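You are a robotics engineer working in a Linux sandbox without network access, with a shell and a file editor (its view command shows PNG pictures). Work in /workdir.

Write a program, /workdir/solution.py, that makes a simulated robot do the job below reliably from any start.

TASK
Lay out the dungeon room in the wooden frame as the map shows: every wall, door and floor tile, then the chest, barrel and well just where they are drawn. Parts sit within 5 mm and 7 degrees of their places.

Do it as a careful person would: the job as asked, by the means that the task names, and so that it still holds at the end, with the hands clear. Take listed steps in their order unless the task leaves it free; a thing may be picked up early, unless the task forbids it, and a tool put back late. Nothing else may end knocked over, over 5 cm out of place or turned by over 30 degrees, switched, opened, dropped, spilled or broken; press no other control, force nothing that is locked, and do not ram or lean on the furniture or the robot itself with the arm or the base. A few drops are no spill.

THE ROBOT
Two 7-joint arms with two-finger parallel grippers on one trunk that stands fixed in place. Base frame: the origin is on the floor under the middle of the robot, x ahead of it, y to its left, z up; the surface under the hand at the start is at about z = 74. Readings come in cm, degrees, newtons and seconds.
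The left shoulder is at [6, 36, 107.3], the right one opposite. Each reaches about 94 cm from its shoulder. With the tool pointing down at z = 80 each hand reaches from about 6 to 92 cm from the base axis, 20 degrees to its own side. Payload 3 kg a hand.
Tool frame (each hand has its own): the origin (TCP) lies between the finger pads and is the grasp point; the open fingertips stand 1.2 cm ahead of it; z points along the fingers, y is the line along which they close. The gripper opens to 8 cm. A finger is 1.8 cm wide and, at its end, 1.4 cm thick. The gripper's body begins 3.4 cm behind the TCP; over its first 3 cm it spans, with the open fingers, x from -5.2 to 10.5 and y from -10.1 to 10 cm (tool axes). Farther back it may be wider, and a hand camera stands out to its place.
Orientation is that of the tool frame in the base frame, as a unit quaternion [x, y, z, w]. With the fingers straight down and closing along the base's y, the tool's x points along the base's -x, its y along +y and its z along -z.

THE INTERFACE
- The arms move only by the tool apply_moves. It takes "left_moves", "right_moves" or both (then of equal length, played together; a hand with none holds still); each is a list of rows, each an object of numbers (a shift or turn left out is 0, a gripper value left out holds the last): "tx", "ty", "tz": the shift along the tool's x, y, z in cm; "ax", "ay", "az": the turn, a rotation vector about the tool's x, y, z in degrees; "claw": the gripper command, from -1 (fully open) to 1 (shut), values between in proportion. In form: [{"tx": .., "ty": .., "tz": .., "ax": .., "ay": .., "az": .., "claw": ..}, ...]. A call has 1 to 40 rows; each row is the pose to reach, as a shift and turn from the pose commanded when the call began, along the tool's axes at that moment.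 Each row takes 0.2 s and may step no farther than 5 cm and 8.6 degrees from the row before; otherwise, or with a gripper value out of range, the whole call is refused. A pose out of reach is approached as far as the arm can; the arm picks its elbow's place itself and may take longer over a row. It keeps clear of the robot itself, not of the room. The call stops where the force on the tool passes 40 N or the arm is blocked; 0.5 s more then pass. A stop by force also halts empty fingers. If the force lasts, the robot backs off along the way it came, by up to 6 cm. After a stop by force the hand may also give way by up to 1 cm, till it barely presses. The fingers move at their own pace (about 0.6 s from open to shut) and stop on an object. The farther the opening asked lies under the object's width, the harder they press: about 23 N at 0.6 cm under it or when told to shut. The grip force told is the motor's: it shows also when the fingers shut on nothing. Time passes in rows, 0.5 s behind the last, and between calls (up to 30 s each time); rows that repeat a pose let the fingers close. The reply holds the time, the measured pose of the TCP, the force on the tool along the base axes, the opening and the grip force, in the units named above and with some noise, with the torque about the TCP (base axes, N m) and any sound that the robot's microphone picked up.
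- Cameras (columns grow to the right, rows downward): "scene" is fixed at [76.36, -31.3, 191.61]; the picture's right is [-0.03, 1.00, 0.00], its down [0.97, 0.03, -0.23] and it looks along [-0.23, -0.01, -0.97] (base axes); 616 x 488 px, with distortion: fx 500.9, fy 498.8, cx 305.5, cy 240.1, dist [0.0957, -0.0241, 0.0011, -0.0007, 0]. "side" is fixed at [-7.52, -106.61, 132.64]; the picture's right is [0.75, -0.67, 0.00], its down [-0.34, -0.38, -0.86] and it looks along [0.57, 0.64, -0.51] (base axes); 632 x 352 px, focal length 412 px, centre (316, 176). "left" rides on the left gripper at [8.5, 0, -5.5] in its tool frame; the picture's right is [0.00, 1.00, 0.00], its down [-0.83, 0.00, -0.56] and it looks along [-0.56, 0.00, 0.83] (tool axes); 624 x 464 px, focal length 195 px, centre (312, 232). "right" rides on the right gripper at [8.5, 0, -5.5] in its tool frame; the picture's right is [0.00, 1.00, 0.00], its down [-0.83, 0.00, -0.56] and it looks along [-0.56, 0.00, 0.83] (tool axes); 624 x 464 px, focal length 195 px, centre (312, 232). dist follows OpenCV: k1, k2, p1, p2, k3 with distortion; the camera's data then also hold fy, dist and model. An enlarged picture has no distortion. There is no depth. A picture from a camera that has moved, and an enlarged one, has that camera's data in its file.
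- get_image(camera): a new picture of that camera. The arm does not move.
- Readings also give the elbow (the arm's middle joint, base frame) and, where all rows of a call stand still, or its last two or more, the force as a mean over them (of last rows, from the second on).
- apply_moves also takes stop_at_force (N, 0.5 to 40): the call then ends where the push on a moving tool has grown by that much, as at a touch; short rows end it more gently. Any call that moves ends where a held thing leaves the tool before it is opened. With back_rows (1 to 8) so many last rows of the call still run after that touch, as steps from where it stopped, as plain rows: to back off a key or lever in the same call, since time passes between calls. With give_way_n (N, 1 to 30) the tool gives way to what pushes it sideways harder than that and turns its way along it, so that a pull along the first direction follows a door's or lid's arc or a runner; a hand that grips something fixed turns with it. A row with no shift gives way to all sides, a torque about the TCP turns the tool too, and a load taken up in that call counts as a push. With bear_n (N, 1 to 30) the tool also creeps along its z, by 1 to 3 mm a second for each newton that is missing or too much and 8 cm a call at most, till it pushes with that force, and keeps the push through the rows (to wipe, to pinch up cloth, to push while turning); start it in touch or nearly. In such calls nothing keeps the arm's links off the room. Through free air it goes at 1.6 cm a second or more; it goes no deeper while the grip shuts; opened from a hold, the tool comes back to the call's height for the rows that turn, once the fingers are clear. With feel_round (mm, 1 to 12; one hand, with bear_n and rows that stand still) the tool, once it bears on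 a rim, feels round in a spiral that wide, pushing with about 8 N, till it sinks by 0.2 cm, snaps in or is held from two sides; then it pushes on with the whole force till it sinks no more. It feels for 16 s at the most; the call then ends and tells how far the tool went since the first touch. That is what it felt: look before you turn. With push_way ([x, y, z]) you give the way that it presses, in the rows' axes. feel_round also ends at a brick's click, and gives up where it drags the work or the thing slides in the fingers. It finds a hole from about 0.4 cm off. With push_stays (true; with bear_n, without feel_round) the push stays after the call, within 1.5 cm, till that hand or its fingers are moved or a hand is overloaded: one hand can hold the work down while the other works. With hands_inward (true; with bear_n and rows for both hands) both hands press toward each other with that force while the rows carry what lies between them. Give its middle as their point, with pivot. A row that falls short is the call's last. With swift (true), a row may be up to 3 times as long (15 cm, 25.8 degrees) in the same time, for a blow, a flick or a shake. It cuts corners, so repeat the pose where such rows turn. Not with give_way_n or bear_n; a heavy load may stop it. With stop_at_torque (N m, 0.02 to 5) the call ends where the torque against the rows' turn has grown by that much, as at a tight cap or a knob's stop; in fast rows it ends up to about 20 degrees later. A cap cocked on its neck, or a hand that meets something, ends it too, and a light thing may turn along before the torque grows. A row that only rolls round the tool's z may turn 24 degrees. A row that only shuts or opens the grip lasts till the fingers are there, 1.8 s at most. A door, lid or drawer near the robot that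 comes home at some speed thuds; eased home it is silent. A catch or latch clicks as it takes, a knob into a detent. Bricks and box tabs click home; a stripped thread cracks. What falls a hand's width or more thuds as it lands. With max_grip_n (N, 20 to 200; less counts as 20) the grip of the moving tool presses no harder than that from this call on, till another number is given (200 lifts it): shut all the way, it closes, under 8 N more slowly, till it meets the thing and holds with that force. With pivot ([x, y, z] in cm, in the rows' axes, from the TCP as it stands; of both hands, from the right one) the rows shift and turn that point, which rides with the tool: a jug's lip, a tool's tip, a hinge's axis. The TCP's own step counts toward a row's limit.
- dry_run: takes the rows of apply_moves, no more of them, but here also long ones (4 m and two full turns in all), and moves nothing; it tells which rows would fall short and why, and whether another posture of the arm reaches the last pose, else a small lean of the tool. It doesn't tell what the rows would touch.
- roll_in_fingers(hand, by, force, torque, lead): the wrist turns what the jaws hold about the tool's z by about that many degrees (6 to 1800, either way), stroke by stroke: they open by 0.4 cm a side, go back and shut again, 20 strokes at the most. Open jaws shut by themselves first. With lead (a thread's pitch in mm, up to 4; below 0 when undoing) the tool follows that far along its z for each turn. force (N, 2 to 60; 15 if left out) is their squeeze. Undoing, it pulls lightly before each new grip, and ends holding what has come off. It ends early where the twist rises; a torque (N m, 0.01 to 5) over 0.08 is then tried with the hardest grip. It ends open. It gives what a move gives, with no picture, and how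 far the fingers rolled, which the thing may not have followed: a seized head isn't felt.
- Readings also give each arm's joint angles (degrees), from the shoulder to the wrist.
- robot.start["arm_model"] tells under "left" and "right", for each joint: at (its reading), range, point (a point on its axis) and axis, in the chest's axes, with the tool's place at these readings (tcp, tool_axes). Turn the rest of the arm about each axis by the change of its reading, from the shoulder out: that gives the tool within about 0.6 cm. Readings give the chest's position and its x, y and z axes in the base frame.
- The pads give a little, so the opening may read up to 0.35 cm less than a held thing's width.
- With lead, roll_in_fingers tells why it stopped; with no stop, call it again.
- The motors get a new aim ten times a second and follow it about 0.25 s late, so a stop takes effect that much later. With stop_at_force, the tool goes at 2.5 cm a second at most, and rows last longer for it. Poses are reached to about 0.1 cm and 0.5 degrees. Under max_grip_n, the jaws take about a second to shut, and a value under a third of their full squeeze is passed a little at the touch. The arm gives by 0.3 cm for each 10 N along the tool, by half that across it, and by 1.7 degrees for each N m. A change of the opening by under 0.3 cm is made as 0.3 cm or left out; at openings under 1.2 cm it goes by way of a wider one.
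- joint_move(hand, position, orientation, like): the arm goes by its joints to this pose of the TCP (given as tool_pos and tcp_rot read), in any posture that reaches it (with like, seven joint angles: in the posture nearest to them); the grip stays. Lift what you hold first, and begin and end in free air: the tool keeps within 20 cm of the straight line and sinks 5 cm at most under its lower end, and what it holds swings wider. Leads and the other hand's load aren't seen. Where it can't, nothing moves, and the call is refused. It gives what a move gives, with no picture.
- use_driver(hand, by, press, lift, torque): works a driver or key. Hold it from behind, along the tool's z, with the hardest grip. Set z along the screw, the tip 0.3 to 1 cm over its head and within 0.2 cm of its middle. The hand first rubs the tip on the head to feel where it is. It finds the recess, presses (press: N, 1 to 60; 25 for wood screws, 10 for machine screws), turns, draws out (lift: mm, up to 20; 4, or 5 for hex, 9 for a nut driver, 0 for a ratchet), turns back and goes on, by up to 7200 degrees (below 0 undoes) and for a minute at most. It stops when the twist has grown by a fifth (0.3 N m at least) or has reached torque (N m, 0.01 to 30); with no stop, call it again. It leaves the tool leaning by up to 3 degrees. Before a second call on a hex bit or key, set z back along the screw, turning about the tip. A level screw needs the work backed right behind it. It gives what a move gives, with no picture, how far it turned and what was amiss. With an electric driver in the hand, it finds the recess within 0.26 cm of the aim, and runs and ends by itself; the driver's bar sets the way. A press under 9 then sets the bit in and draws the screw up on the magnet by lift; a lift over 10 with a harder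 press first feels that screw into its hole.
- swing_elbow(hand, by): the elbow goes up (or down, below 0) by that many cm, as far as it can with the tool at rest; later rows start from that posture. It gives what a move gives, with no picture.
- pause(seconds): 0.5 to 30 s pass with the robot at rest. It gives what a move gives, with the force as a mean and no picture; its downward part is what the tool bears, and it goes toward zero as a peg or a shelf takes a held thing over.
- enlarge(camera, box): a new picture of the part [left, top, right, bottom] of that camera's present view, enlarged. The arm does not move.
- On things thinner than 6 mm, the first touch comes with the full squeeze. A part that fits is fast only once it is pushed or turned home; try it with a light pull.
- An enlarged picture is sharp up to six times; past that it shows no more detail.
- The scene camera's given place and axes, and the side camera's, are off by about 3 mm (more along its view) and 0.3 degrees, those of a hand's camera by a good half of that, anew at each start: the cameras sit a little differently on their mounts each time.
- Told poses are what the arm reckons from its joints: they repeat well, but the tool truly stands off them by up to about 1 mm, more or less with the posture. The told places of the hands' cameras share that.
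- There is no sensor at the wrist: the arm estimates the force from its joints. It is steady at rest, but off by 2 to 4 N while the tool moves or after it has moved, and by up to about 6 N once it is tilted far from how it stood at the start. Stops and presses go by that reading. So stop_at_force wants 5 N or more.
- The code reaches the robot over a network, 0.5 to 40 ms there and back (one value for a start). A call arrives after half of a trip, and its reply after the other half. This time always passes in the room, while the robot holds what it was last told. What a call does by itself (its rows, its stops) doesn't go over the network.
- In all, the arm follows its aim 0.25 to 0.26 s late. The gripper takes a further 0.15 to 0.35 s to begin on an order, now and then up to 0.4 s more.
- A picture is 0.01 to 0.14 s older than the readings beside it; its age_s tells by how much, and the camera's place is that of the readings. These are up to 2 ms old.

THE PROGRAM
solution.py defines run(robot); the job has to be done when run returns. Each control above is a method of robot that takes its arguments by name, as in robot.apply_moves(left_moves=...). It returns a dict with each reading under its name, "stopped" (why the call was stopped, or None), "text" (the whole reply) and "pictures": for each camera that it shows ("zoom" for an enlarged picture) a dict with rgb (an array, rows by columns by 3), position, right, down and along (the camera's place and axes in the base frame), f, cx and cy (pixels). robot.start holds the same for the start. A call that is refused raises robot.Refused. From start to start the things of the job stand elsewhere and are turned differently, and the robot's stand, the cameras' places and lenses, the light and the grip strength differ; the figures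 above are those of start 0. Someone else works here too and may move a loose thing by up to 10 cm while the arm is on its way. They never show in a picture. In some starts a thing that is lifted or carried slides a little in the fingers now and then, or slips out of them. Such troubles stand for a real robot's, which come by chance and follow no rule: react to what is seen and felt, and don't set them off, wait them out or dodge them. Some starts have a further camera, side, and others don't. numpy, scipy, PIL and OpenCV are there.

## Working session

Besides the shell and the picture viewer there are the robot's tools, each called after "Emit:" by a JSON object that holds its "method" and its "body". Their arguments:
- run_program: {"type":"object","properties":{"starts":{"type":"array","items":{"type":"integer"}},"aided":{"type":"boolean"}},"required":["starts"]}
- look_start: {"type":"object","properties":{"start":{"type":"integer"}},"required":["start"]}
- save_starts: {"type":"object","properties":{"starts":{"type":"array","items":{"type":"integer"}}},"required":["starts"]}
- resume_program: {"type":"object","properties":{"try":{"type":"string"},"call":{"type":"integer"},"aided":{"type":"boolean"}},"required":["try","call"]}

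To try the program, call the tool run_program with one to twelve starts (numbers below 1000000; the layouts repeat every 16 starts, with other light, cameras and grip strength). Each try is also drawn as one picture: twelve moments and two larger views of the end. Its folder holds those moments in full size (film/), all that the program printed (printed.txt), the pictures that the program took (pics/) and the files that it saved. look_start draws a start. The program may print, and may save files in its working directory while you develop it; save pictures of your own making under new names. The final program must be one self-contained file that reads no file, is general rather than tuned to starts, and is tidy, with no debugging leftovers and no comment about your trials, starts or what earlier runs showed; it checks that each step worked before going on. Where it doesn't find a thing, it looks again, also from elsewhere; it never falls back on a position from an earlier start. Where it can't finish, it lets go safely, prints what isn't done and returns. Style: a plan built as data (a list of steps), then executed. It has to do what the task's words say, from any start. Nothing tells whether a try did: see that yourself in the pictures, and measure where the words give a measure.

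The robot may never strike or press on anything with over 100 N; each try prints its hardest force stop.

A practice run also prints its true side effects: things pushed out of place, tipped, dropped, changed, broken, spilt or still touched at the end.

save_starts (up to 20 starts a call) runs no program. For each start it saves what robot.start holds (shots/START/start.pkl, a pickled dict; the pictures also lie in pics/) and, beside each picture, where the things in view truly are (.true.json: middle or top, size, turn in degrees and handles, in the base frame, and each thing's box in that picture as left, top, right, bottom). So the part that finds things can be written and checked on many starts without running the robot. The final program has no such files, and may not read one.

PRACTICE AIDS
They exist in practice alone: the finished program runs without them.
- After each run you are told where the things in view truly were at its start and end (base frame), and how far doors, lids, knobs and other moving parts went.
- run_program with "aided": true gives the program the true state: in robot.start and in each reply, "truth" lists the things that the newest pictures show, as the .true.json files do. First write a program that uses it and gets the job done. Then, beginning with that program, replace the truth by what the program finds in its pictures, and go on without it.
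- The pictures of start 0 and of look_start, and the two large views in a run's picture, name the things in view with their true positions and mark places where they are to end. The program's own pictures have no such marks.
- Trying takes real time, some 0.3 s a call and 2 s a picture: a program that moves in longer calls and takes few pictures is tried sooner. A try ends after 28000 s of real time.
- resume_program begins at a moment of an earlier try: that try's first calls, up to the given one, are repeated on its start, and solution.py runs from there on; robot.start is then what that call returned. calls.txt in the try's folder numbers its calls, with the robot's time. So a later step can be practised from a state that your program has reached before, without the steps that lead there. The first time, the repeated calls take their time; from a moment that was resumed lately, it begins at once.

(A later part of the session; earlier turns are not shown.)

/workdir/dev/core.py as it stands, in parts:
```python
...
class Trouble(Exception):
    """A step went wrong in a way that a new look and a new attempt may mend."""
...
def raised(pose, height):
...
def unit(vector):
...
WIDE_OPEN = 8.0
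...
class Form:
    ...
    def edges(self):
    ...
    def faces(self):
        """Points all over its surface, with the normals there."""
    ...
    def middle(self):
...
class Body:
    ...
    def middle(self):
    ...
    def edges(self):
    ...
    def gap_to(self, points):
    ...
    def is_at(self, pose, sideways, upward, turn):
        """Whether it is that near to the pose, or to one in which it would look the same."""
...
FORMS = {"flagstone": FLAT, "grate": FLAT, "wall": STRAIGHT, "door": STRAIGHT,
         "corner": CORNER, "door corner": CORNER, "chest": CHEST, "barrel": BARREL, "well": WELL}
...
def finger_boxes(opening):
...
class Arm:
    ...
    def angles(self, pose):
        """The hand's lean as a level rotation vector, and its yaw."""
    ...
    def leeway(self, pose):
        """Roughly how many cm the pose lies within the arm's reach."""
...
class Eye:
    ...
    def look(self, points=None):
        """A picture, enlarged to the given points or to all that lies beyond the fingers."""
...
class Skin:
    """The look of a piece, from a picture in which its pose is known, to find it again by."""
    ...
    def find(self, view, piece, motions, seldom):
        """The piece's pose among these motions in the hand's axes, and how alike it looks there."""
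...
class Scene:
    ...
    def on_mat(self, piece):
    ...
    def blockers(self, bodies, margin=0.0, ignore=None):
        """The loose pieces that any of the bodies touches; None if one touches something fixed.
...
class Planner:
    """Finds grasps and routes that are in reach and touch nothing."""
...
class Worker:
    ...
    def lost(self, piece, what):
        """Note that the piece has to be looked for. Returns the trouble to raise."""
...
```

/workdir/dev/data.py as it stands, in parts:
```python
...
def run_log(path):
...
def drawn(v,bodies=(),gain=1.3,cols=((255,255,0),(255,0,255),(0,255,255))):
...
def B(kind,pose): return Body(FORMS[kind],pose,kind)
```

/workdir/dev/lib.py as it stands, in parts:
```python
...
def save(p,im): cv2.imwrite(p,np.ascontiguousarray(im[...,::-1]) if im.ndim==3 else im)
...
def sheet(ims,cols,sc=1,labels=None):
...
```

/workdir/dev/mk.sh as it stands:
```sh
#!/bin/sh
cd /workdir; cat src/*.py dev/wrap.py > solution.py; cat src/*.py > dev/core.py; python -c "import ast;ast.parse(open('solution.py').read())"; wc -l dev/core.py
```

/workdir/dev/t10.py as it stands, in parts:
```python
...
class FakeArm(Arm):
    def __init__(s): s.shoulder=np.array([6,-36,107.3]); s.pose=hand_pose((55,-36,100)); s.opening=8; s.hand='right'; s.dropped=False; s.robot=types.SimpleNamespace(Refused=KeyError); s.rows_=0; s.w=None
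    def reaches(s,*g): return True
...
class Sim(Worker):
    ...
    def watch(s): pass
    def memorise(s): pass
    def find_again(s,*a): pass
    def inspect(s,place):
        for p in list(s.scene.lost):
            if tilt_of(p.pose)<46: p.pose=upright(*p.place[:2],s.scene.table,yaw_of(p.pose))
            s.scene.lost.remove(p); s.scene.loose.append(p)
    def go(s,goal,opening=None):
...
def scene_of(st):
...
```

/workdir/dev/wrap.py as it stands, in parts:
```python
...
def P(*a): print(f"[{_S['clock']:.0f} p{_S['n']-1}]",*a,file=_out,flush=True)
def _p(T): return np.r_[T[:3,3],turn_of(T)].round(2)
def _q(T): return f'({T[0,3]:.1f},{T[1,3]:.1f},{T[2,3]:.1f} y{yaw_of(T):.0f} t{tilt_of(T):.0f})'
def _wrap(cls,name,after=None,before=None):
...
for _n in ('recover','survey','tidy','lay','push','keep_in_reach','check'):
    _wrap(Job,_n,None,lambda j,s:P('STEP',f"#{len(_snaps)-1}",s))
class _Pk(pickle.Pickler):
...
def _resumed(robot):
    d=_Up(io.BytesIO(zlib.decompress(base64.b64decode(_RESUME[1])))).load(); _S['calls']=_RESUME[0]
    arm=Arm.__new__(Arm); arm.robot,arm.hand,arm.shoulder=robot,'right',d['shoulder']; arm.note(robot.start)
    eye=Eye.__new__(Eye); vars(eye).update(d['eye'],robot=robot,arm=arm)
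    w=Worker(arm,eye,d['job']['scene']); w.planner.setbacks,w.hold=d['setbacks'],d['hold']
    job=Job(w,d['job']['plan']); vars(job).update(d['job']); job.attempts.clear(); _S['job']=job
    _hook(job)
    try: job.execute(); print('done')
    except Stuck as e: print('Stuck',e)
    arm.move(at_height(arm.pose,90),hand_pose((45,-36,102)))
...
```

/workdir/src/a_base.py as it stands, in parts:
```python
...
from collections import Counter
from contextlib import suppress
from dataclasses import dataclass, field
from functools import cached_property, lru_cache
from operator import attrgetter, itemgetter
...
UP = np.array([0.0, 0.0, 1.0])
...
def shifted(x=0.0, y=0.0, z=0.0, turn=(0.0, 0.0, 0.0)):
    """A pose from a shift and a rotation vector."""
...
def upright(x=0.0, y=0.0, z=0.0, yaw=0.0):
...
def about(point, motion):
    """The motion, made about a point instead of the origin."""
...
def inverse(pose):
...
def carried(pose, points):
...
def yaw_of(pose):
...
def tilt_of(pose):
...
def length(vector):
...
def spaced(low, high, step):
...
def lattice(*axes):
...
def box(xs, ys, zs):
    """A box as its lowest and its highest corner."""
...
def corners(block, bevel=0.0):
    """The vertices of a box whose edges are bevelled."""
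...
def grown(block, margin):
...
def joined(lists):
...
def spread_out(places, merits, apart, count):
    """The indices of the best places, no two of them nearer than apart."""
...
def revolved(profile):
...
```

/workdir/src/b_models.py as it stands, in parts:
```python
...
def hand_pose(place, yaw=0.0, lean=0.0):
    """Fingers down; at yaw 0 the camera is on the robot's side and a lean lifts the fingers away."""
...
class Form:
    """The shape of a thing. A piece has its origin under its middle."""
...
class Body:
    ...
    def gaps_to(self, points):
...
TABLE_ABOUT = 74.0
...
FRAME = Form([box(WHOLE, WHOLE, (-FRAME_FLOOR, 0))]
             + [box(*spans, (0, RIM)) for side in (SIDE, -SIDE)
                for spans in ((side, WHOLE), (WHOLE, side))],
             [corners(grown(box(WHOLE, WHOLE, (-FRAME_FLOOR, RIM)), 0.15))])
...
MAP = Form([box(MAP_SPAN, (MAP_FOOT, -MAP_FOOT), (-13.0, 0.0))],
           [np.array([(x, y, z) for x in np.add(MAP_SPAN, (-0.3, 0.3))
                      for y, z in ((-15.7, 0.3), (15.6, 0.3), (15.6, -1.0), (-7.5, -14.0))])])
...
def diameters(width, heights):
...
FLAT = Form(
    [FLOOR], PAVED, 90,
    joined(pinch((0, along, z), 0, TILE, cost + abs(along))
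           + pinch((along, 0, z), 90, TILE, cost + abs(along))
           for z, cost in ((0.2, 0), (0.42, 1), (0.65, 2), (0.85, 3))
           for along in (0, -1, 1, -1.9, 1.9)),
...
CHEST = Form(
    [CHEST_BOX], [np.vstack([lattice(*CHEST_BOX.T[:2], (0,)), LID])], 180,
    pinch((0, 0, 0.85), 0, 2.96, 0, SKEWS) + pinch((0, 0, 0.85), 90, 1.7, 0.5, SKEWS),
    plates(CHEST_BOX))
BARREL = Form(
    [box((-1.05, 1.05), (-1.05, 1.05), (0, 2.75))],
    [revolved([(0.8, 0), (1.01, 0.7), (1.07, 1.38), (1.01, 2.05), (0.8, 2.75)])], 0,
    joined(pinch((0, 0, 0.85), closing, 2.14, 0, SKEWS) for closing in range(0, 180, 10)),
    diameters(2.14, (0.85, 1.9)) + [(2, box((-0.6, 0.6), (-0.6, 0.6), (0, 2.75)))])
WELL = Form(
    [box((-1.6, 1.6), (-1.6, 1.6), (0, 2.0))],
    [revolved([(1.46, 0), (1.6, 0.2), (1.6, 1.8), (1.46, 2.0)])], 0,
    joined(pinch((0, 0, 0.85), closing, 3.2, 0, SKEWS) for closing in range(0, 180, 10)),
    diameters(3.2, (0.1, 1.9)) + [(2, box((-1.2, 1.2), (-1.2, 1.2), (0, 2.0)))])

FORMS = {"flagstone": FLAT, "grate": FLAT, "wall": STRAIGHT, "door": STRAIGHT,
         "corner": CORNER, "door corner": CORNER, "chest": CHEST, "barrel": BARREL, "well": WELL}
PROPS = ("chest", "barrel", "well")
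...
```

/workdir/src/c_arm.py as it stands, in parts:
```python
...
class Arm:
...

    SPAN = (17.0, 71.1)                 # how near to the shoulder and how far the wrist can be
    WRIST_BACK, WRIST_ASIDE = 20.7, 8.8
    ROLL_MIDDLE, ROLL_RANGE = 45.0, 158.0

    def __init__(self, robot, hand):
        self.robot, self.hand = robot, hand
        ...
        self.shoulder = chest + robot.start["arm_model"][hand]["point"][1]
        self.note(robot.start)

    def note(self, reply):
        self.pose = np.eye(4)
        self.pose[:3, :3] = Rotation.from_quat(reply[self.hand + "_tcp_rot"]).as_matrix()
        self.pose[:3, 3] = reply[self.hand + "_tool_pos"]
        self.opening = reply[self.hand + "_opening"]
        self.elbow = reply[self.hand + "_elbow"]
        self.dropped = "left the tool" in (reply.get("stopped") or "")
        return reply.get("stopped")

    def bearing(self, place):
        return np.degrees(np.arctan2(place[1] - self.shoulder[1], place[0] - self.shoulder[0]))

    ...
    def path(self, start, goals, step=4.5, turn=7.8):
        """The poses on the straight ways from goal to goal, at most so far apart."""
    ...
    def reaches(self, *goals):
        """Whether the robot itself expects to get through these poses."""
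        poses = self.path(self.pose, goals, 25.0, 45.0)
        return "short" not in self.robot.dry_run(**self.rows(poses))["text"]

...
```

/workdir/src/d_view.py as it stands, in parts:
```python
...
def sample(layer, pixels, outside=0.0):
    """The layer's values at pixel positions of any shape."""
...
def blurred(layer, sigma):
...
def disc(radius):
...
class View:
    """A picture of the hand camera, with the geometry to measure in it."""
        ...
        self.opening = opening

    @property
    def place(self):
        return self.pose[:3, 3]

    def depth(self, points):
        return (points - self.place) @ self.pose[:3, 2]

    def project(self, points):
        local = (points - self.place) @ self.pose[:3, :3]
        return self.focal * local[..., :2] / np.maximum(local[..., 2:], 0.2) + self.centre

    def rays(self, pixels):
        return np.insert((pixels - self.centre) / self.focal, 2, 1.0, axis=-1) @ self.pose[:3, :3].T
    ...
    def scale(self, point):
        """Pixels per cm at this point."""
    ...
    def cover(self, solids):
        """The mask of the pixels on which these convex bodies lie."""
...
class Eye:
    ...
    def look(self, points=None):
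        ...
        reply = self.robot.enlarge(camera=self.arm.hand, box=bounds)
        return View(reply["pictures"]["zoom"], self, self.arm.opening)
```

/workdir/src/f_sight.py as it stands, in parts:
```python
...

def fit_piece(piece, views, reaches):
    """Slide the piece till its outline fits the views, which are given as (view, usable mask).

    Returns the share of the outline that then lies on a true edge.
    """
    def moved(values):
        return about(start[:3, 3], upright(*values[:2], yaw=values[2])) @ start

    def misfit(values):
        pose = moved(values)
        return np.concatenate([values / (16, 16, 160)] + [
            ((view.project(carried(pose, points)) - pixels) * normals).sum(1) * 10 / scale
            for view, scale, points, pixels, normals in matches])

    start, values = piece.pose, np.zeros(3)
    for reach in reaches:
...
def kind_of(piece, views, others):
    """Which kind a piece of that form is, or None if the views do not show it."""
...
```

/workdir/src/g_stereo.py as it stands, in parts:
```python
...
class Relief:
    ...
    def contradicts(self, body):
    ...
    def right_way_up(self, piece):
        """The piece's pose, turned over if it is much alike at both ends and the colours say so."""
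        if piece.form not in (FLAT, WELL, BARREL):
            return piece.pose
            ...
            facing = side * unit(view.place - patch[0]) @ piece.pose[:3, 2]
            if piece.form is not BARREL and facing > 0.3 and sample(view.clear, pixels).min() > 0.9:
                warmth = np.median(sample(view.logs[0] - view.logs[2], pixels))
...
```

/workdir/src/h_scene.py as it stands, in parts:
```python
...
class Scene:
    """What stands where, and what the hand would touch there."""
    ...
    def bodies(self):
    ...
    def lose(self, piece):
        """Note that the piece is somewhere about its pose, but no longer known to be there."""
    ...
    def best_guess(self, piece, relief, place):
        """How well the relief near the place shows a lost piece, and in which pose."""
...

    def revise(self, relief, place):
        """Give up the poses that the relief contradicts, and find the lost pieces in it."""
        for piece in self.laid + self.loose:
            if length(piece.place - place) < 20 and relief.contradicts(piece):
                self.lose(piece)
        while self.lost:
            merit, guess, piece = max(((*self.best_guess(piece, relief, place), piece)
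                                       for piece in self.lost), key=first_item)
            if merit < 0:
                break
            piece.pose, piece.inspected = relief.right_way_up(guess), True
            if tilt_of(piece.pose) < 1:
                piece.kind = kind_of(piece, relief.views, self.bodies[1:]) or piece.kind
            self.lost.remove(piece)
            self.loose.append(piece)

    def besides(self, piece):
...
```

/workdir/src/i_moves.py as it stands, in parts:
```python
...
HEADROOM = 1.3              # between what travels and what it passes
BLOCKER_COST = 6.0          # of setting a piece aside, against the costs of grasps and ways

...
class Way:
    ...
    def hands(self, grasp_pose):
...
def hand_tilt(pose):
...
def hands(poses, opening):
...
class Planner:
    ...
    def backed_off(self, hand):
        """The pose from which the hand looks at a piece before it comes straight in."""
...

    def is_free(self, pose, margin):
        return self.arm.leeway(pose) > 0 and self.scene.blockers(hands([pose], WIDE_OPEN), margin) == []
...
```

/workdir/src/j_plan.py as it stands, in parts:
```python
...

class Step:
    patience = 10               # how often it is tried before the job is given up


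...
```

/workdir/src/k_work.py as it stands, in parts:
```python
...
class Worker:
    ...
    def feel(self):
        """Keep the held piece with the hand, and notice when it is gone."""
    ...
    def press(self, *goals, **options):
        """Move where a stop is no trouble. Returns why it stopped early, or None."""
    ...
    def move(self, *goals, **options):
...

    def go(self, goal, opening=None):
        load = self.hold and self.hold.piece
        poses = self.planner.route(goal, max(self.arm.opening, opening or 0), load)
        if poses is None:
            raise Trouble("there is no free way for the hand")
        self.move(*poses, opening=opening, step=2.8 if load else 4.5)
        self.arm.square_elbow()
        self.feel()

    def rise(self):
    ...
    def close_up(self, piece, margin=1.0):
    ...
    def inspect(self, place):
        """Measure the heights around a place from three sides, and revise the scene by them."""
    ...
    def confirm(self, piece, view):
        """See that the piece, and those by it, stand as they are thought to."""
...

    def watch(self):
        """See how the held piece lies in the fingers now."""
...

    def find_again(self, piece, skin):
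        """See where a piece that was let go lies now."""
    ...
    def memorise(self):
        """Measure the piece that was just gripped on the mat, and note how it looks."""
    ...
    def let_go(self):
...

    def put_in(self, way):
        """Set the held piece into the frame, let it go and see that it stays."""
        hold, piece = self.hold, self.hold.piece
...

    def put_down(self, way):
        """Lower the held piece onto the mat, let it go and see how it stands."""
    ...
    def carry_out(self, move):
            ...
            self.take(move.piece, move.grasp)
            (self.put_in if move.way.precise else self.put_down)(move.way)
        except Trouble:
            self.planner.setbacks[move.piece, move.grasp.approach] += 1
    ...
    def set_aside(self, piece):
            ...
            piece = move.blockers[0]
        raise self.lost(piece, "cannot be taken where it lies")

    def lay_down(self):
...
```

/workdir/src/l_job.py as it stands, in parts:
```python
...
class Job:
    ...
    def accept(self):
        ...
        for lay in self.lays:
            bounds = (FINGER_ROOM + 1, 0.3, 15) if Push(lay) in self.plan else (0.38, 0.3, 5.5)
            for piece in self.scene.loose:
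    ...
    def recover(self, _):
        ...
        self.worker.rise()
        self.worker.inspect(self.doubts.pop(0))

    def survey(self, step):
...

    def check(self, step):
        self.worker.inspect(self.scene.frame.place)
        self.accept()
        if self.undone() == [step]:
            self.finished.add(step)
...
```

```bash
cd /workdir && python - <<'E'
import re
def sub(path, old, new, count=1):
    s=open(path).read(); assert s.count(old)>=1,(path,old); open(path,'w').write(s.replace(old,new,count))
sub('src/a_base.py','from contextlib import suppress\n','from contextlib import suppress\nfrom copy import copy\n')
sub('src/b_models.py','''    diameters(3.2, (0.1, 1.9)) + [(2, box((-1.2, 1.2), (-1.2, 1.2), (0, 2.0)))])
''','''    diameters(3.2, (0.1, 1.9)) + [(2, box((-1.2, 1.2), (-1.2, 1.2), (0, 2.0)))])
WATER = Form(WELL.blocks, [revolved([(0.98, 1.8), (0.98, 1.82)])], 0)
''')
# arm
sub('src/c_arm.py','SPAN = (17.0, 71.1) ','SPAN = (22.0, 71.1) ')
sub('src/c_arm.py','''    ROLL_MIDDLE, ROLL_RANGE = 45.0, 158.0
''','''    ROLL_MIDDLE, ROLL_RANGE = 45.0, 158.0
    EASY_POSTURE = [0, -15, 0, 140, 0, 55, 0]
''')
sub('src/c_arm.py','''        self.note(robot.start)

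''','''        self.home = hand_pose(self.around(45, 0, TABLE_ABOUT + 30))
        self.offset = np.zeros(3)       # from the tool's told place to where its camera puts it
        self.note(robot.start)

''')
sub('src/c_arm.py','''self.pose[:3, 3] = reply[self.hand + "_tool_pos"]
''','''self.pose[:3, 3] = reply[self.hand + "_tool_pos"] + self.offset
''')
sub('src/c_arm.py','''        self.elbow = reply[self.hand + "_elbow"]
''','''        self.elbow = reply[self.hand + "_elbow"]
        self.joints = reply[self.hand + "_joint angles"]
''')
sub('src/c_arm.py','''    def bearing(self, place):''','''    def agree_with(self, pose):
        self.offset += pose[:3, 3] - self.pose[:3, 3]
        self.pose = pose

    def bearing(self, place):''')
sub('src/c_arm.py','self.path(self.pose, goals, 25.0, 45.0)','self.path(self.pose, goals)[-40:]')
s=open('src/c_arm.py').read().rstrip('\n')+'''

    @property
    def wound(self):
        """Whether the joints that turn the upper arm have wound up against each other."""
        return abs(self.joints[2]) > 80

    def unwind(self):
        turn = Rotation.from_matrix(self.home[:3, :3]).as_quat()
        self.note(self.robot.joint_move(hand=self.hand, position=self.home[:3, 3].tolist(),
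                                        orientation=turn.tolist(), like=self.EASY_POSTURE))
'''
open('src/c_arm.py','w').write(s)
sub('src/d_view.py','''        return View(reply["pictures"]["zoom"], self, self.arm.opening)
''','''        view = View(reply["pictures"]["zoom"], self, self.arm.opening)
        self.arm.agree_with(view.hand)
        return view
''')
# fit with more freedom
sub('src/f_sight.py','''def fit_piece(piece, views, reaches):
    """Slide the piece till its outline fits the views, which are given as (view, usable mask).

    Returns the share of the outline that then lies on a true edge.
    """
    def moved(values):
        return about(start[:3, 3], upright(*values[:2], yaw=values[2])) @ start

    def misfit(values):
        pose = moved(values)
        return np.concatenate([values / (16, 16, 160)] + [
''','''SLIDING, ANY_WAY = np.eye(6)[[0, 1, 5]], np.eye(6)


def fit_piece(piece, views, reaches, freedom=SLIDING):
    """Move the piece till its outline fits the views, which are given as (view, usable mask).

    Returns the share of the outline that then lies on a true edge.
    """
    def moved(values):
        shift, turn = np.split(values @ freedom, 2)
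        return about(middle, shifted(*shift, 10 * turn)) @ start

    def misfit(values):
        pose = moved(values)
        return np.concatenate([values / 16] + [
''')
sub('src/f_sight.py','start, values = piece.pose, np.zeros(3)','start, middle, values = piece.pose, piece.middle, np.zeros(len(freedom))')
open('src/g_paint.py','w').write('''

# ---------------------------------------------------------------------------- props among the stones

class Colours:
    """Views in which only a prop's colour counts as solid: its warmth, or the well's water."""

    ALIKE = 0.7

    def __init__(self, prop, views, others, place):
        self.prop_form, self.form = prop.form, WATER if prop.form is WELL else prop.form
        self.others = others
        lookalikes = joined(body.solids for body in others if body.form is MAP)
        if self.form is not WATER:
            lookalikes += joined(body.solids for body in others if body.form in (CHEST, BARREL))
            lookalikes += [carried(body.pose, corners(grown(block, 0.15))) for body in others
                           for block in FRAME.blocks[1:] if body.form is FRAME]
        self.views = [(self.tinted(view, view.scale(place)), view.clear * (1 - view.cover(lookalikes)))
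                      for view in views]

    def tinted(self, view, scale):
        red, green, blue = view.logs
        margin = (np.minimum(blue - red - 0.55, 2.5 * (blue - green - 0.14)) if self.form is WATER
                  else red - blue - 0.2)
        twin = copy(view)
        twin.solid = np.clip(0.5 + margin / 0.3, 0, 1)
        for operation, radius in ((cv2.MORPH_OPEN, 0.07), (cv2.MORPH_CLOSE, 0.16)):
            twin.solid = cv2.morphologyEx(twin.solid, operation, disc(radius * scale + 0.5))
        return twin

    def unhidden(self, point):
        """The views, without what stands between them and this point."""
        def hiding(view):
            return [solid for body in self.others for solid in body.solids
                    if solid[:, 2].max() > point[2] and body.form is not MAP
                    and length((solid.mean(0) - view.place)[:2]) < length((point - view.place)[:2])]

        return [(view, usable * (1 - view.cover(hiding(view)))) for view, usable in self.views]

    def overlap(self, pose, views):
        """How well the prop in this pose and the colour around it cover each other, up to 1."""
        body, both, either = Body(self.form, pose), 0.0, 0.0
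        around = carried(pose, corners(grown(self.form.bounds, 0.5)))
        for view, usable in views:
            near = (view.cover([around]) > 0) & (usable > 0)
            inside, shown = view.cover(body.solids)[near] > 0, view.solid[near] > 0.5
            both += (inside & shown).sum() / view.scale(body.place) ** 2
            either += (inside | shown).sum() / view.scale(body.place) ** 2
        return both / max(either, 1.0 + len(views) / 2)

    def fitted(self, pose, freedom=SLIDING):
        """The overlap and the pose after moving the prop onto its colour."""
        body = Body(self.form, pose)
        views = self.unhidden(body.middle)
        fit_piece(body, views, (0.8, 0.4, 0.2, 0.15), freedom)
        return self.overlap(body.pose, views), body.pose

    def spots(self, place, table):
        """The points near the place at which most views show the colour."""
        points = lattice(spaced(-20, 20, 0.5) + place[0], spaced(-20, 20, 0.5) + place[1],
                         spaced(1, 9, 0.5) + table)
        votes = sum(sample(blurred(view.solid * usable, 0.6 * view.scale(place)), view.project(points))
                    for view, usable in self.views)
        return points[spread_out(points, np.where(votes > 0.6, votes - points[:, 2] / 50, -np.inf), 2.5, 3)]

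    def guesses(self, spot, level):
        """The likeliest poses in which the prop rests on the level with its colour at the spot."""
        poses, views = [], self.unhidden(spot)
        for rest, yaw in itertools.product(self.prop_form.rests, range(0, 180, 30)):
            pose = upright(yaw=yaw) @ rest
            shift = (spot - Body(self.form, pose).middle)[:2]
            if self.prop_form.period or tilt_of(rest) > 1 or not yaw:
                poses.append(shifted(*shift, level - Body(self.prop_form, pose).bottom) @ pose)
        return sorted(poses, key=lambda pose: self.overlap(pose, views))[-8:]
''')
sub('src/h_scene.py','''    def revise(self, relief, place):
        """Give up the poses that the relief contradicts, and find the lost pieces in it."""
        for piece in self.laid + self.loose:
            if length(piece.place - place) < 20 and relief.contradicts(piece):
                self.lose(piece)
        while self.lost:
            merit, guess, piece = max(((*self.best_guess(piece, relief, place), piece)
                                       for piece in self.lost), key=first_item)
            if merit < 0:
                break
            piece.pose, piece.inspected = relief.right_way_up(guess), True
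            if tilt_of(piece.pose) < 1:
                piece.kind = kind_of(piece, relief.views, self.bodies[1:]) or piece.kind
            self.lost.remove(piece)
            self.loose.append(piece)
''','''    def level_under(self, point):
        column = point - np.outer(np.arange(0, point[2] - self.table, 0.02), UP)
        solid = np.min([body.gaps_to(column) for body in self.bodies], 0) < 0
        return column[solid, 2].max(initial=self.table)

    def colours(self, prop, views, place=None):
        others = [body for body in self.bodies if body is not prop]
        return Colours(prop, views, others, prop.place if place is None else place)

    def search_by_colour(self, prop, views, place):
        """How well the views show a lost prop near the place, and in which pose."""
        colours = self.colours(prop, views, place)
        guesses = joined(colours.guesses(spot, self.level_under(spot))
                         for spot in colours.spots(place, self.table))
        resting = sorted(map(colours.fitted, guesses), key=first_item)[-3:]
        leaning = [colours.fitted(pose, ANY_WAY) for _, pose in resting]
        return max([(overlap + 0.015 * (tilt_of(pose) < 1), pose) for overlap, pose in resting]
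                   + [(overlap - 0.1, pose) for overlap, pose in leaning], key=first_item, default=(0, None))

    def found(self, piece, pose):
        piece.pose, piece.inspected = pose, True
        self.lost.remove(piece)
        self.loose.append(piece)

    def revise(self, relief, place):
        """Give up the poses that the relief contradicts, and find the lost pieces in it."""
        for piece in self.laid + self.loose:
            if length(piece.place - place) < 20 and relief.contradicts(piece):
                self.lose(piece)
        while props := [prop for prop in self.lost if prop.kind in PROPS]:
            overlap, pose, prop = max(((*self.search_by_colour(prop, relief.views, place), prop)
                                       for prop in props), key=first_item)
            if overlap < Colours.ALIKE:
                break
            self.found(prop, pose)
        while stones := [piece for piece in self.lost if piece.form not in (CHEST, BARREL)]:
            merit, guess, piece = max(((*self.best_guess(piece, relief, place), piece)
                                       for piece in stones), key=first_item)
            if merit < 0:
                break
            guess.pose = relief.right_way_up(guess)
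            if tilt_of(guess.pose) < 1:
                piece.kind = kind_of(guess, relief.views, self.bodies[1:]) or piece.kind
            self.found(piece, guess.pose)
''')
sub('src/g_stereo.py','if piece.form not in (FLAT, WELL, BARREL):','if piece.form not in (FLAT, WELL):')
sub('src/g_stereo.py','if piece.form is not BARREL and facing > 0.3','if facing > 0.3')
E
cat > dev/t30.py <<'E'
from data import *
import time
d,view=run_log(glob.glob('runs/'+sys.argv[1]+'*')[0]); Fi=inverse(d['frame'])
def p6(T): return np.r_[T[:3,3],tilt_of(T),yaw_of(T)].round(2)
def scene(l):
    sc=Scene(d['frame'],d['board'])
    for k in('laid','loose','lost'): setattr(sc,k,[B(*p) for p in l[k]])
    return sc
ims=[]
for l in d['log']:
    if l['tag']=='revise' and any(k in PROPS for k,_ in l['lost']):
        sc=scene(l); V=[view(n) for n in l['views']]
        for prop in sc.lost:
            if prop.kind not in PROPS: continue
            t=time.time(); o,pose=sc.search_by_colour(prop,V,l['place']); print(l['views'],prop.kind,round(o,3),p6(Fi@pose) if pose is not None else None,f'{time.time()-t:.1f}s')
            if pose is None: continue
            for v in V:
                b=B(prop.kind,pose); c=v.project(b.middle); s=v.scale(b.place)*3; M=np.float32([[90/s,0,90-c[0]*90/s],[0,90/s,90-c[1]*90/s]])
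                ims.append(cv2.warpAffine(drawn(v,[b]),M,(180,180)))
lib.save('dev/o.png',lib.sheet(ims,9,1))
E
python dev/t30.py 012
```

```text
[289, 293, 297] chest 0.921 [ 2.68  2.68  0.88  0.   90.26] 2.5s
[301, 305, 309] chest 0.928 [  3.23   1.8    0.88   0.   104.38] 2.3s
[313, 317, 321] chest 0.963 [-4.93 23.62 -0.9   0.   90.45] 2.2s
[330, 334, 338] chest 0.916 [ 2.65  2.63  0.88  0.   89.8 ] 2.4s
[349, 353, 357] chest 0.923 [-2.61 17.25 -0.05 90.   91.94] 2.5s
[362, 366, 370] chest 0.919 [ -4.97  23.03  -0.05  90.   119.74] 2.2s
[381, 385, 389] chest 0.913 [ 2.56  2.6   0.88  0.   89.16] 2.1s
[393, 397, 401] chest 0.948 [-5.03 23.69 -0.9   0.   91.47] 2.3s
[420, 424, 428] chest 0.946 [ 2.66  2.69  0.88  0.   90.2 ] 2.1s
[432, 436, 440] chest 0.944 [ 3.01  1.38  0.88  0.   99.18] 2.4s
```

View /workdir/dev/o.png

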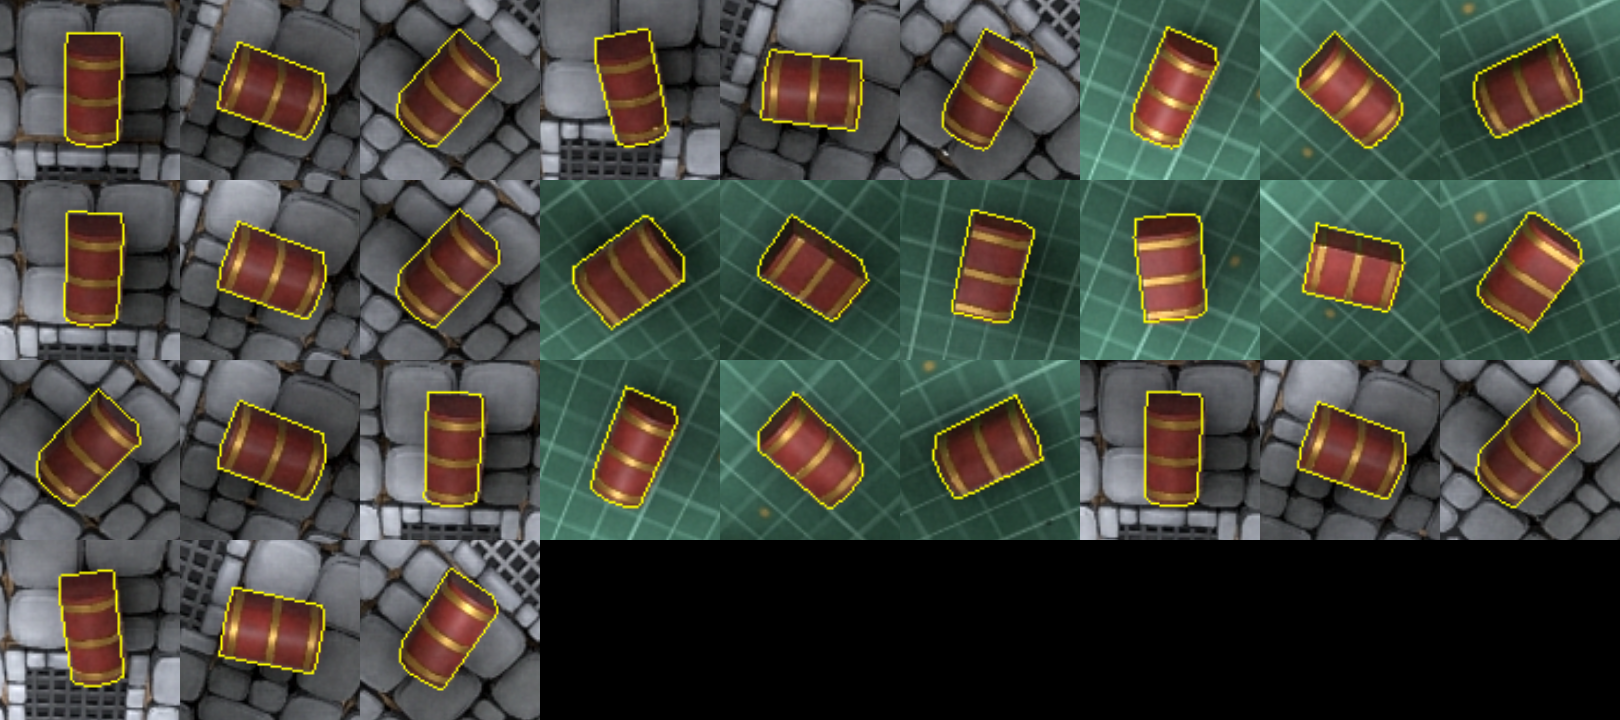

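```bash
cd /workdir && cat > dev/ed.py <<'E'
def sub(path, old, new, count=1):
    path='/workdir/'+path; s=open(path).read(); assert s.count(old)>=1,(path,old); open(path,'w').write(s.replace(old,new,count))
def between(path, start, end, new):
    path='/workdir/'+path; s=open(path).read(); i=s.index(start); j=s.index(end,i) if end else len(s); open(path,'w').write(s[:i]+new+s[j:])
E
python - <<'E'
import sys; sys.path.insert(0,'dev')
from ed import *
sub('src/k_work.py','''    def go(self, goal, opening=None):
        load = self.hold and self.hold.piece
''','''    def go(self, goal, opening=None):
        if self.arm.wound and not self.hold:
            self.travel(self.arm.home, opening)
            self.arm.unwind()
        self.travel(goal, opening)

    def travel(self, goal, opening):
        load = self.hold and self.hold.piece
''')
between('src/k_work.py','    def watch(self):','    def find_again','''    def look_at_held(self):
        view = self.close_up(self.hold.piece)
        self.feel()
        return view

    def shifted_too_far(self):
        self.press(self.arm.pose)
        return Trouble(f"the {self.hold.piece.kind} has shifted too far in the fingers")

    def watch(self):
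        """See how the held tile lies in the fingers now."""
        hold, view = self.hold, self.look_at_held()
        pose, likeness = hold.skin.find(view, hold.piece, *Skin.IN_FINGERS)
        if likeness < Skin.ALIKE:
            raise self.shifted_too_far()
        hold.piece.pose, hold.hand = pose, inverse(pose) @ view.hand

''')
sub('src/k_work.py','''    def put_down(self, way):''','''    def put_prop(self, way):
        """Stand the held prop in the room, let it go and see where it stays."""
        hold, prop = self.hold, self.hold.piece
        self.memorise()
        above, *_, last = way.hands(hold.hand)
        self.go(above)
        colours = self.scene.colours(prop, [self.look_at_held()])
        if colours.overlap(prop.pose, colours.views) < Colours.ALIKE:
            raise self.shifted_too_far()
        self.press(above, above, raised(last, -0.08), step=0.3, stop_at_force=9)
        self.let_go()
        prop.pose = way.poses[-1]
        overlap, prop.pose = self.scene.colours(prop, [self.close_up(prop, 2.0)]).fitted(prop.pose)
        if overlap < Colours.ALIKE or not prop.is_at(way.poses[-1], *IN_PLACE):
            raise self.lost(prop, "does not stand where it was left")

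    def put_down(self, way):''')
sub('src/k_work.py','''            (self.put_in if move.way.precise else self.put_down)(move.way)
''','''            put_in = self.put_prop if move.piece.kind in PROPS else self.put_tile
            (put_in if move.way.precise else self.put_down)(move.way)
''')
sub('src/k_work.py','''    def put_in(self, way):
        """Set the held piece into''','''    def put_tile(self, way):
        """Set the held tile into''')
sub('src/k_work.py','''        raise self.lost(piece, "cannot be taken where it lies")
''','''        self.drag(piece)
        raise self.lost(piece, "could not be taken where it lay")

    def drag(self, piece):
        """Draw the piece into the open with one finger, if that can be done."""
        if not (drag := self.planner.drag(piece)):
            return
        (hand, shift), before = drag, piece.middle
        self.go(self.planner.backed_off(hand), WIDE_OPEN)
        if self.scene.on_mat(piece):
            self.confirm(piece, self.eye.look())
        hand = shifted(*piece.middle - before) @ hand
        above = self.planner.backed_off(hand)
        if not self.press(above, above, hand, stop_at_force=10):
            self.press(shifted(*shift) @ hand, step=0.4, stop_at_force=12)
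            piece.pose = shifted(*self.arm.pose[:3, 3] - hand[:3, 3]) @ piece.pose
        self.move(self.planner.backed_off(self.arm.pose), step=1.5)
''')
sub('src/i_moves.py','''    def is_free(self, pose, margin):''','''    def drag(self, piece):
        """A pose with one wide open finger behind the piece, and a shift that frees it; or None."""
        scene, arm, options = self.scene, self.arm, []
        skin = carried(piece.pose, piece.form.faces[0])
        fingers = np.vstack([corners(part) for part in finger_boxes(WIDE_OPEN)])
        for yaw, lean, skew in lattice(np.arange(0, 360, 10), np.arange(-45, 46, 15), (-22, -11, 0, 11, 22)):
            hand = hand_pose((0, 0, 0), yaw, lean) @ shifted(turn=(skew, 0, 0))
            across, behind = hand[:3, 0], hand[:3, 1] * np.sign(skew or 1)
            hand[:3, 3] = np.linalg.solve([UP, across, behind], [
                piece.bottom + 0.25 - carried(hand, fingers)[:, 2].min(),
                across @ np.r_[piece.middle[:2], piece.bottom + 1.2],
                (skin @ behind).max() + 0.4 - WIDE_OPEN / 2])
            shift = -DRAG * unit(behind * (1, 1, 0))
            room = min(body.gap_to((piece.middle + shift)[None]) for body in (scene.frame, scene.board))
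            if (leeway := arm.leeway(hand)) > 0:
                gain = min(room, 12) + min(arm.leeway(hand_pose(piece.middle + shift)), 5)
                options.append((-gain - 4 * min(leeway, 1) + hand_tilt(hand) / 30, hand, shift))
        for _, hand, shift in sorted(options, key=first_item):
            steps = [shifted(*shift * part) for part in (0.25, 0.5, 0.75, 1.0)]
            poses = arm.path(self.backed_off(hand), [hand], 3.0) + [step @ hand for step in steps]
            swept = hands(poses, WIDE_OPEN) + [Body(piece.form, raised(step @ piece.pose, 0.2)) for step in steps]
            if (hands([hand], WIDE_OPEN)[0].gap_to(skin) > 0.2 and scene.blockers(swept, ignore=piece) == []
                    and arm.reaches(self.backed_off(hand), hand)):
                return hand, shift
        return None

    def is_free(self, pose, margin):''')
sub('src/i_moves.py','''BLOCKER_COST = 6.0 ''','''DRAG = 8.0                  # how far a finger draws a piece that cannot be taken
BLOCKER_COST = 6.0 ''')
sub('src/j_plan.py','''

class Step:''','''IN_PLACE = (0.38, 0.3, 5.5)  # how far off its place a piece may seem: sideways, upward, turned


class Step:''')
sub('src/l_job.py','else (0.38, 0.3, 5.5)','else IN_PLACE')
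sub('src/l_job.py','''        self.worker.inspect(self.doubts.pop(0))
''','''        place = self.doubts[0]
        self.doubts = [other for other in self.doubts if length((other - place)[:2]) > 6]
        self.worker.inspect(place)
''')
sub('src/l_job.py','''    def check(self, step):
''','''    def check(self, step):
        for prop in [piece for piece in self.scene.laid if piece.kind in PROPS]:
            self.scene.lose(prop)
''')
sub('dev/wrap.py','''lambda j,s:P('STEP',f"#{len(_snaps)-1}",s))''','''lambda j,s:P('STEP',f"#{len(_snaps)-1}",s,'j',np.round(j.worker.arm.joints[:3]),'off',j.worker.arm.offset))
_wrap(Arm,'unwind',lambda r,t,a:P('  UNWOUND',a.joints),lambda a:P('  UNWIND',a.joints))
_wrap(Planner,'drag',lambda r,t,p,b:P('  DRAG',b.kind,r and (p.arm.angles(r[0]),r[1],p.arm.leeway(r[0]))))
_wrap(Scene,'search_by_colour',lambda r,t,s,p,*a:P('  colour',p.kind,round(r[0],2),r[1] is not None and _q(r[1])))
def _cf(r,t,c,pose,*a):
    if len(c.views)==1: P('  colour fit',round(r[0],2),_p(inverse(pose)@r[1])); _log.append(dict(tag='colour',view=c.views[0][0].n,form=[k for k,f in FORMS.items() if f is c.prop_form][0],was=pose,pose=r[1]))
_wrap(Colours,'fitted',_cf)
def _ov(r,t,c,pose,views):
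    if views is c.views: P('  colour in hand',round(r,2)); _log.append(dict(tag='colour',view=c.views[0][0].n,form=[k for k,f in FORMS.items() if f is c.prop_form][0],was=pose,pose=pose))
_wrap(Colours,'overlap',_ov)''')
sub('dev/wrap.py',"arm.robot,arm.hand,arm.shoulder=robot,'right',d['shoulder']; arm.note(robot.start)","arm.robot,arm.hand,arm.shoulder,arm.offset=robot,'right',d['shoulder'],np.zeros(3); arm.home=hand_pose(arm.around(45,0,104)); arm.note(robot.start)")
sub('dev/t10.py',"s.rows_=0; s.w=None","s.rows_=0; s.w=None; s.joints=[0]*7")
sub('dev/t10.py',"    def memorise(s): pass\n","""    def memorise(s): pass
    def put_prop(s,way):
        s.go(way.hands(s.hold.hand)[0]); s.press(way.hands(s.hold.hand)[-1]); s.let_go()
    def drag(s,p):
        a=p.place.copy(); d=s.planner.drag(p); s.notes.append(f'DRAG {p.kind} {a} {d and (s.arm.angles(d[0]).round(),d[1].round(1),s.arm.leeway(d[0]).round(1))}'); super().drag(p)
""")
E
dev/mk.sh; cd dev; time python t10.py 10 8 0
```

```text
2480 dev/core.py
keeping the well in reach: the well could not be taken where it lay
keeping the well in reach: the well could not be taken where it lay
keeping the well in reach: the well could not be taken where it lay
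keeping the well in reach: the well could not be taken where it lay
keeping the well in reach: the well could not be taken where it lay
keeping the well in reach: the well could not be taken where it lay
keeping the well in reach: the well could not be taken where it lay
keeping the well in reach: the well could not be taken where it lay
keeping the well in reach: the well could not be taken where it lay
keeping the well in reach: the well could not be taken where it lay
10 97 s; rows 360 ['flagstone[45. -6.] lean 0/0 c1.0 s0,0 lw13.7 w0.6', 'flagstone[ 31. -32.] lean 8/8 c2.9 s0,0 lw1.3 w0.6', 'DRAG well [ 88.08124017 -64.32723616  74.10596464] None', 'DRAG well [ 88.08124017 -64.32723616  74.10596464] None', 'DRAG well [ 88.08124017 -64.32723616  74.10596464] None', 'DRAG well [ 88.08124017 -64.32723616  74.10596464] None', 'DRAG well [ 88.08124017 -64.32723616  74.10596464] None', 'DRAG well [ 88.08124017 -64.32723616  74.10596464] None', 'DRAG well [ 88.08124017 -64.32723616  74.10596464] None', 'DRAG well [ 88.08124017 -64.32723616  74.10596464] None', 'DRAG well [ 88.08124017 -64.32723616  74.10596464] None', 'DRAG well [ 88.08124017 -64.32723616  74.10596464] None', 'FAIL keeping the well in reach failed too often'] [2.9, 3.1, 5.2, 3.2]
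Still running in the background as job /tmp/bash_jobs.1000/08c8c60b4791 (pid 3844).
```

```bash
kill -- -$(cat /tmp/bash_jobs.1000/08c8c60b4791/pid); cat /tmp/bash_jobs.1000/08c8c60b4791/stdout | tail -5 | cut -c1-600; cd /workdir; cat > dev/t29.py <<'E'
from t10 import *
sc=scene_of(10); arm=FakeArm(); pl=Planner(sc,arm)
piece=[p for p in sc.loose if p.kind=='well'][0]; res=[]
skin = carried(piece.pose, piece.form.faces[0])
fingers = np.vstack([corners(part) for part in finger_boxes(WIDE_OPEN)])
for yaw, lean, skew in lattice(np.arange(40, 130, 5), np.arange(-45, 46, 7.5), (-30,-26,-22,-18, -11, 11,18, 22,26,30)):
    hand = hand_pose((0, 0, 0), yaw, lean) @ shifted(turn=(skew, 0, 0))
    across, behind = hand[:3, 0], hand[:3, 1] * np.sign(skew or 1)
    hand[:3, 3] = np.linalg.solve([UP, across, behind], [piece.bottom + 0.25 - carried(hand, fingers)[:, 2].min(), across @ np.r_[piece.middle[:2], piece.bottom + 1.2], (skin @ behind).max() + 0.4 - WIDE_OPEN / 2])
    b=hands([hand],8)[0]; lw=arm.leeway(hand)
    if lw<-1.5: continue
    gap=min(b.gap_to(sc.board.edges),sc.board.gap_to(b.edges))
    res.append((min(lw,gap),lw,gap,yaw,lean,skew,behind[2],b.edges[:,2].min()-sc.table,b.gap_to(skin)))
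for r in sorted(res)[::-1][:25]: print(np.array(r).round(2))
E
timeout 100 python dev/t29.py
```

```text
keeping the well in reach: the well could not be taken where it lay
keeping the well in reach: the well could not be taken where it lay
keeping the well in reach: the well could not be taken where it lay
keeping the well in reach: the well could not be taken where it lay
10 97 s; rows 360 ['flagstone[45. -6.] lean 0/0 c1.0 s0,0 lw13.7 w0.6', 'flagstone[ 31. -32.] lean 8/8 c2.9 s0,0 lw1.3 w0.6', 'DRAG well [ 88.08124017 -64.32723616  74.10596464] None', 'DRAG well [ 88.08124017 -64.32723616  74.10596464] None', 'DRAG well [ 88.08124017 -64.32723616  74.10596464] None', 'DRAG well [ 88.08124017 -64.32723616  74.10596464] None', 'DRAG well [ 88.08124017 -64.32723616  74.10596464] None', 'DRAG well [ 88.08124017 -64.32723616  74.10596464] None', 'DRAG well [ 88.08124017 -64.32723616  74.10596464] None', 'DRAG well [ 88.08124017 -64.32723616  74.10596464] None', 'D
[ 0.77  0.79  0.77 60.   45.   30.   -0.35 -1.65  1.18]
[ 0.46  0.48  0.46 65.   22.5  30.   -0.46  0.25  1.06]
[ 0.39  0.39  0.84 65.   30.   30.   -0.43  0.25  1.09]
[ 0.35  0.93  0.35 60.   37.5  30.   -0.4  -0.05  1.16]
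[ 0.3   0.49  0.3  55.   45.   26.   -0.31 -1.68  1.  ]
[ 0.22  0.22  1.25 65.   37.5  30.   -0.4  -0.05  1.14]
[ 0.18  0.18  0.38 70.    7.5  30.   -0.5   0.25  0.96]
[ 0.18  0.45  0.18 65.   15.   30.   -0.48  0.25  1.02]
[ 0.15  0.15  1.02 70.   15.   30.   -0.48  0.25  1.01]
[  0.06   0.14   0.06 105.    -7.5   30.    -0.5    0.25   0.97]
[ 0.01  0.01  1.36 70.   22.5  30.   -0.46  0.25  1.05]
[-0.   -0.    0.75 75.    7.5  30.   -0.5   0.25  0.96]
[-0.01  1.51 -0.01 55.   45.   30.   -0.35 -1.65  1.18]
[-0.03  0.31 -0.03 65.    7.5  30.   -0.5   0.25  0.97]
[-0.03  0.18 -0.03 50.   45.   22.   -0.26 -1.74  0.84]
[-0.04  0.96 -0.04 60.   30.   30.   -0.43  0.25  1.11]
[-0.06  0.   -0.06 80.    0.   30.   -0.5   0.25  0.87]
[-0.07 -0.07  1.67 65.   45.   30.   -0.35 -1.65  1.17]
[ -0.08  -0.08   0.16 110.    -7.5   30.    -0.5    0.25   0.97]
[-0.11  0.52 -0.11 55.   37.5  26.   -0.35 -0.08  0.97]
[-0.12 -0.12  0.36 85.    0.   30.   -0.5   0.25  0.87]
[-0.12 -0.12  0.3  60.   30.   26.   -0.38  0.25  0.92]
[ -0.14   0.29  -0.14 100.    -7.5   30.    -0.5    0.25   0.96]
[-0.16 -0.16  0.73 60.   37.5  26.   -0.35 -0.08  0.97]
[-0.2  -0.2   1.64 75.   15.   30.   -0.48  0.25  1.01]
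```

```bash
cd /workdir && ls shots/*/pics/000_side.png | head -20; python - <<'E'
import cv2,numpy as np,glob,json
ims=[]
for s in (10,8,13):
    im=cv2.imread(f'shots/{s}/pics/000_scene.png'); ims.append(cv2.resize(im,(640,500)))
for p in sorted(glob.glob('shots/*/pics/000_side.png'))[:6]:
    im=cv2.resize(cv2.imread(p),(640,400)); cv2.putText(im,p.split('/')[1],(4,24),0,.8,(0,255,255),2); ims.append(im)
cv2.imwrite('dev/o.png',np.vstack([np.hstack(ims[k*3:k*3+3]) for k in range(3)]))
E
```

```text
shots/0/pics/000_side.png
shots/1/pics/000_side.png
shots/10/pics/000_side.png
shots/11/pics/000_side.png
shots/12/pics/000_side.png
shots/13/pics/000_side.png
shots/14/pics/000_side.png
shots/15/pics/000_side.png
shots/2/pics/000_side.png
shots/3/pics/000_side.png
shots/4/pics/000_side.png
shots/5/pics/000_side.png
shots/6/pics/000_side.png
shots/7/pics/000_side.png
shots/8/pics/000_side.png
shots/9/pics/000_side.png
```

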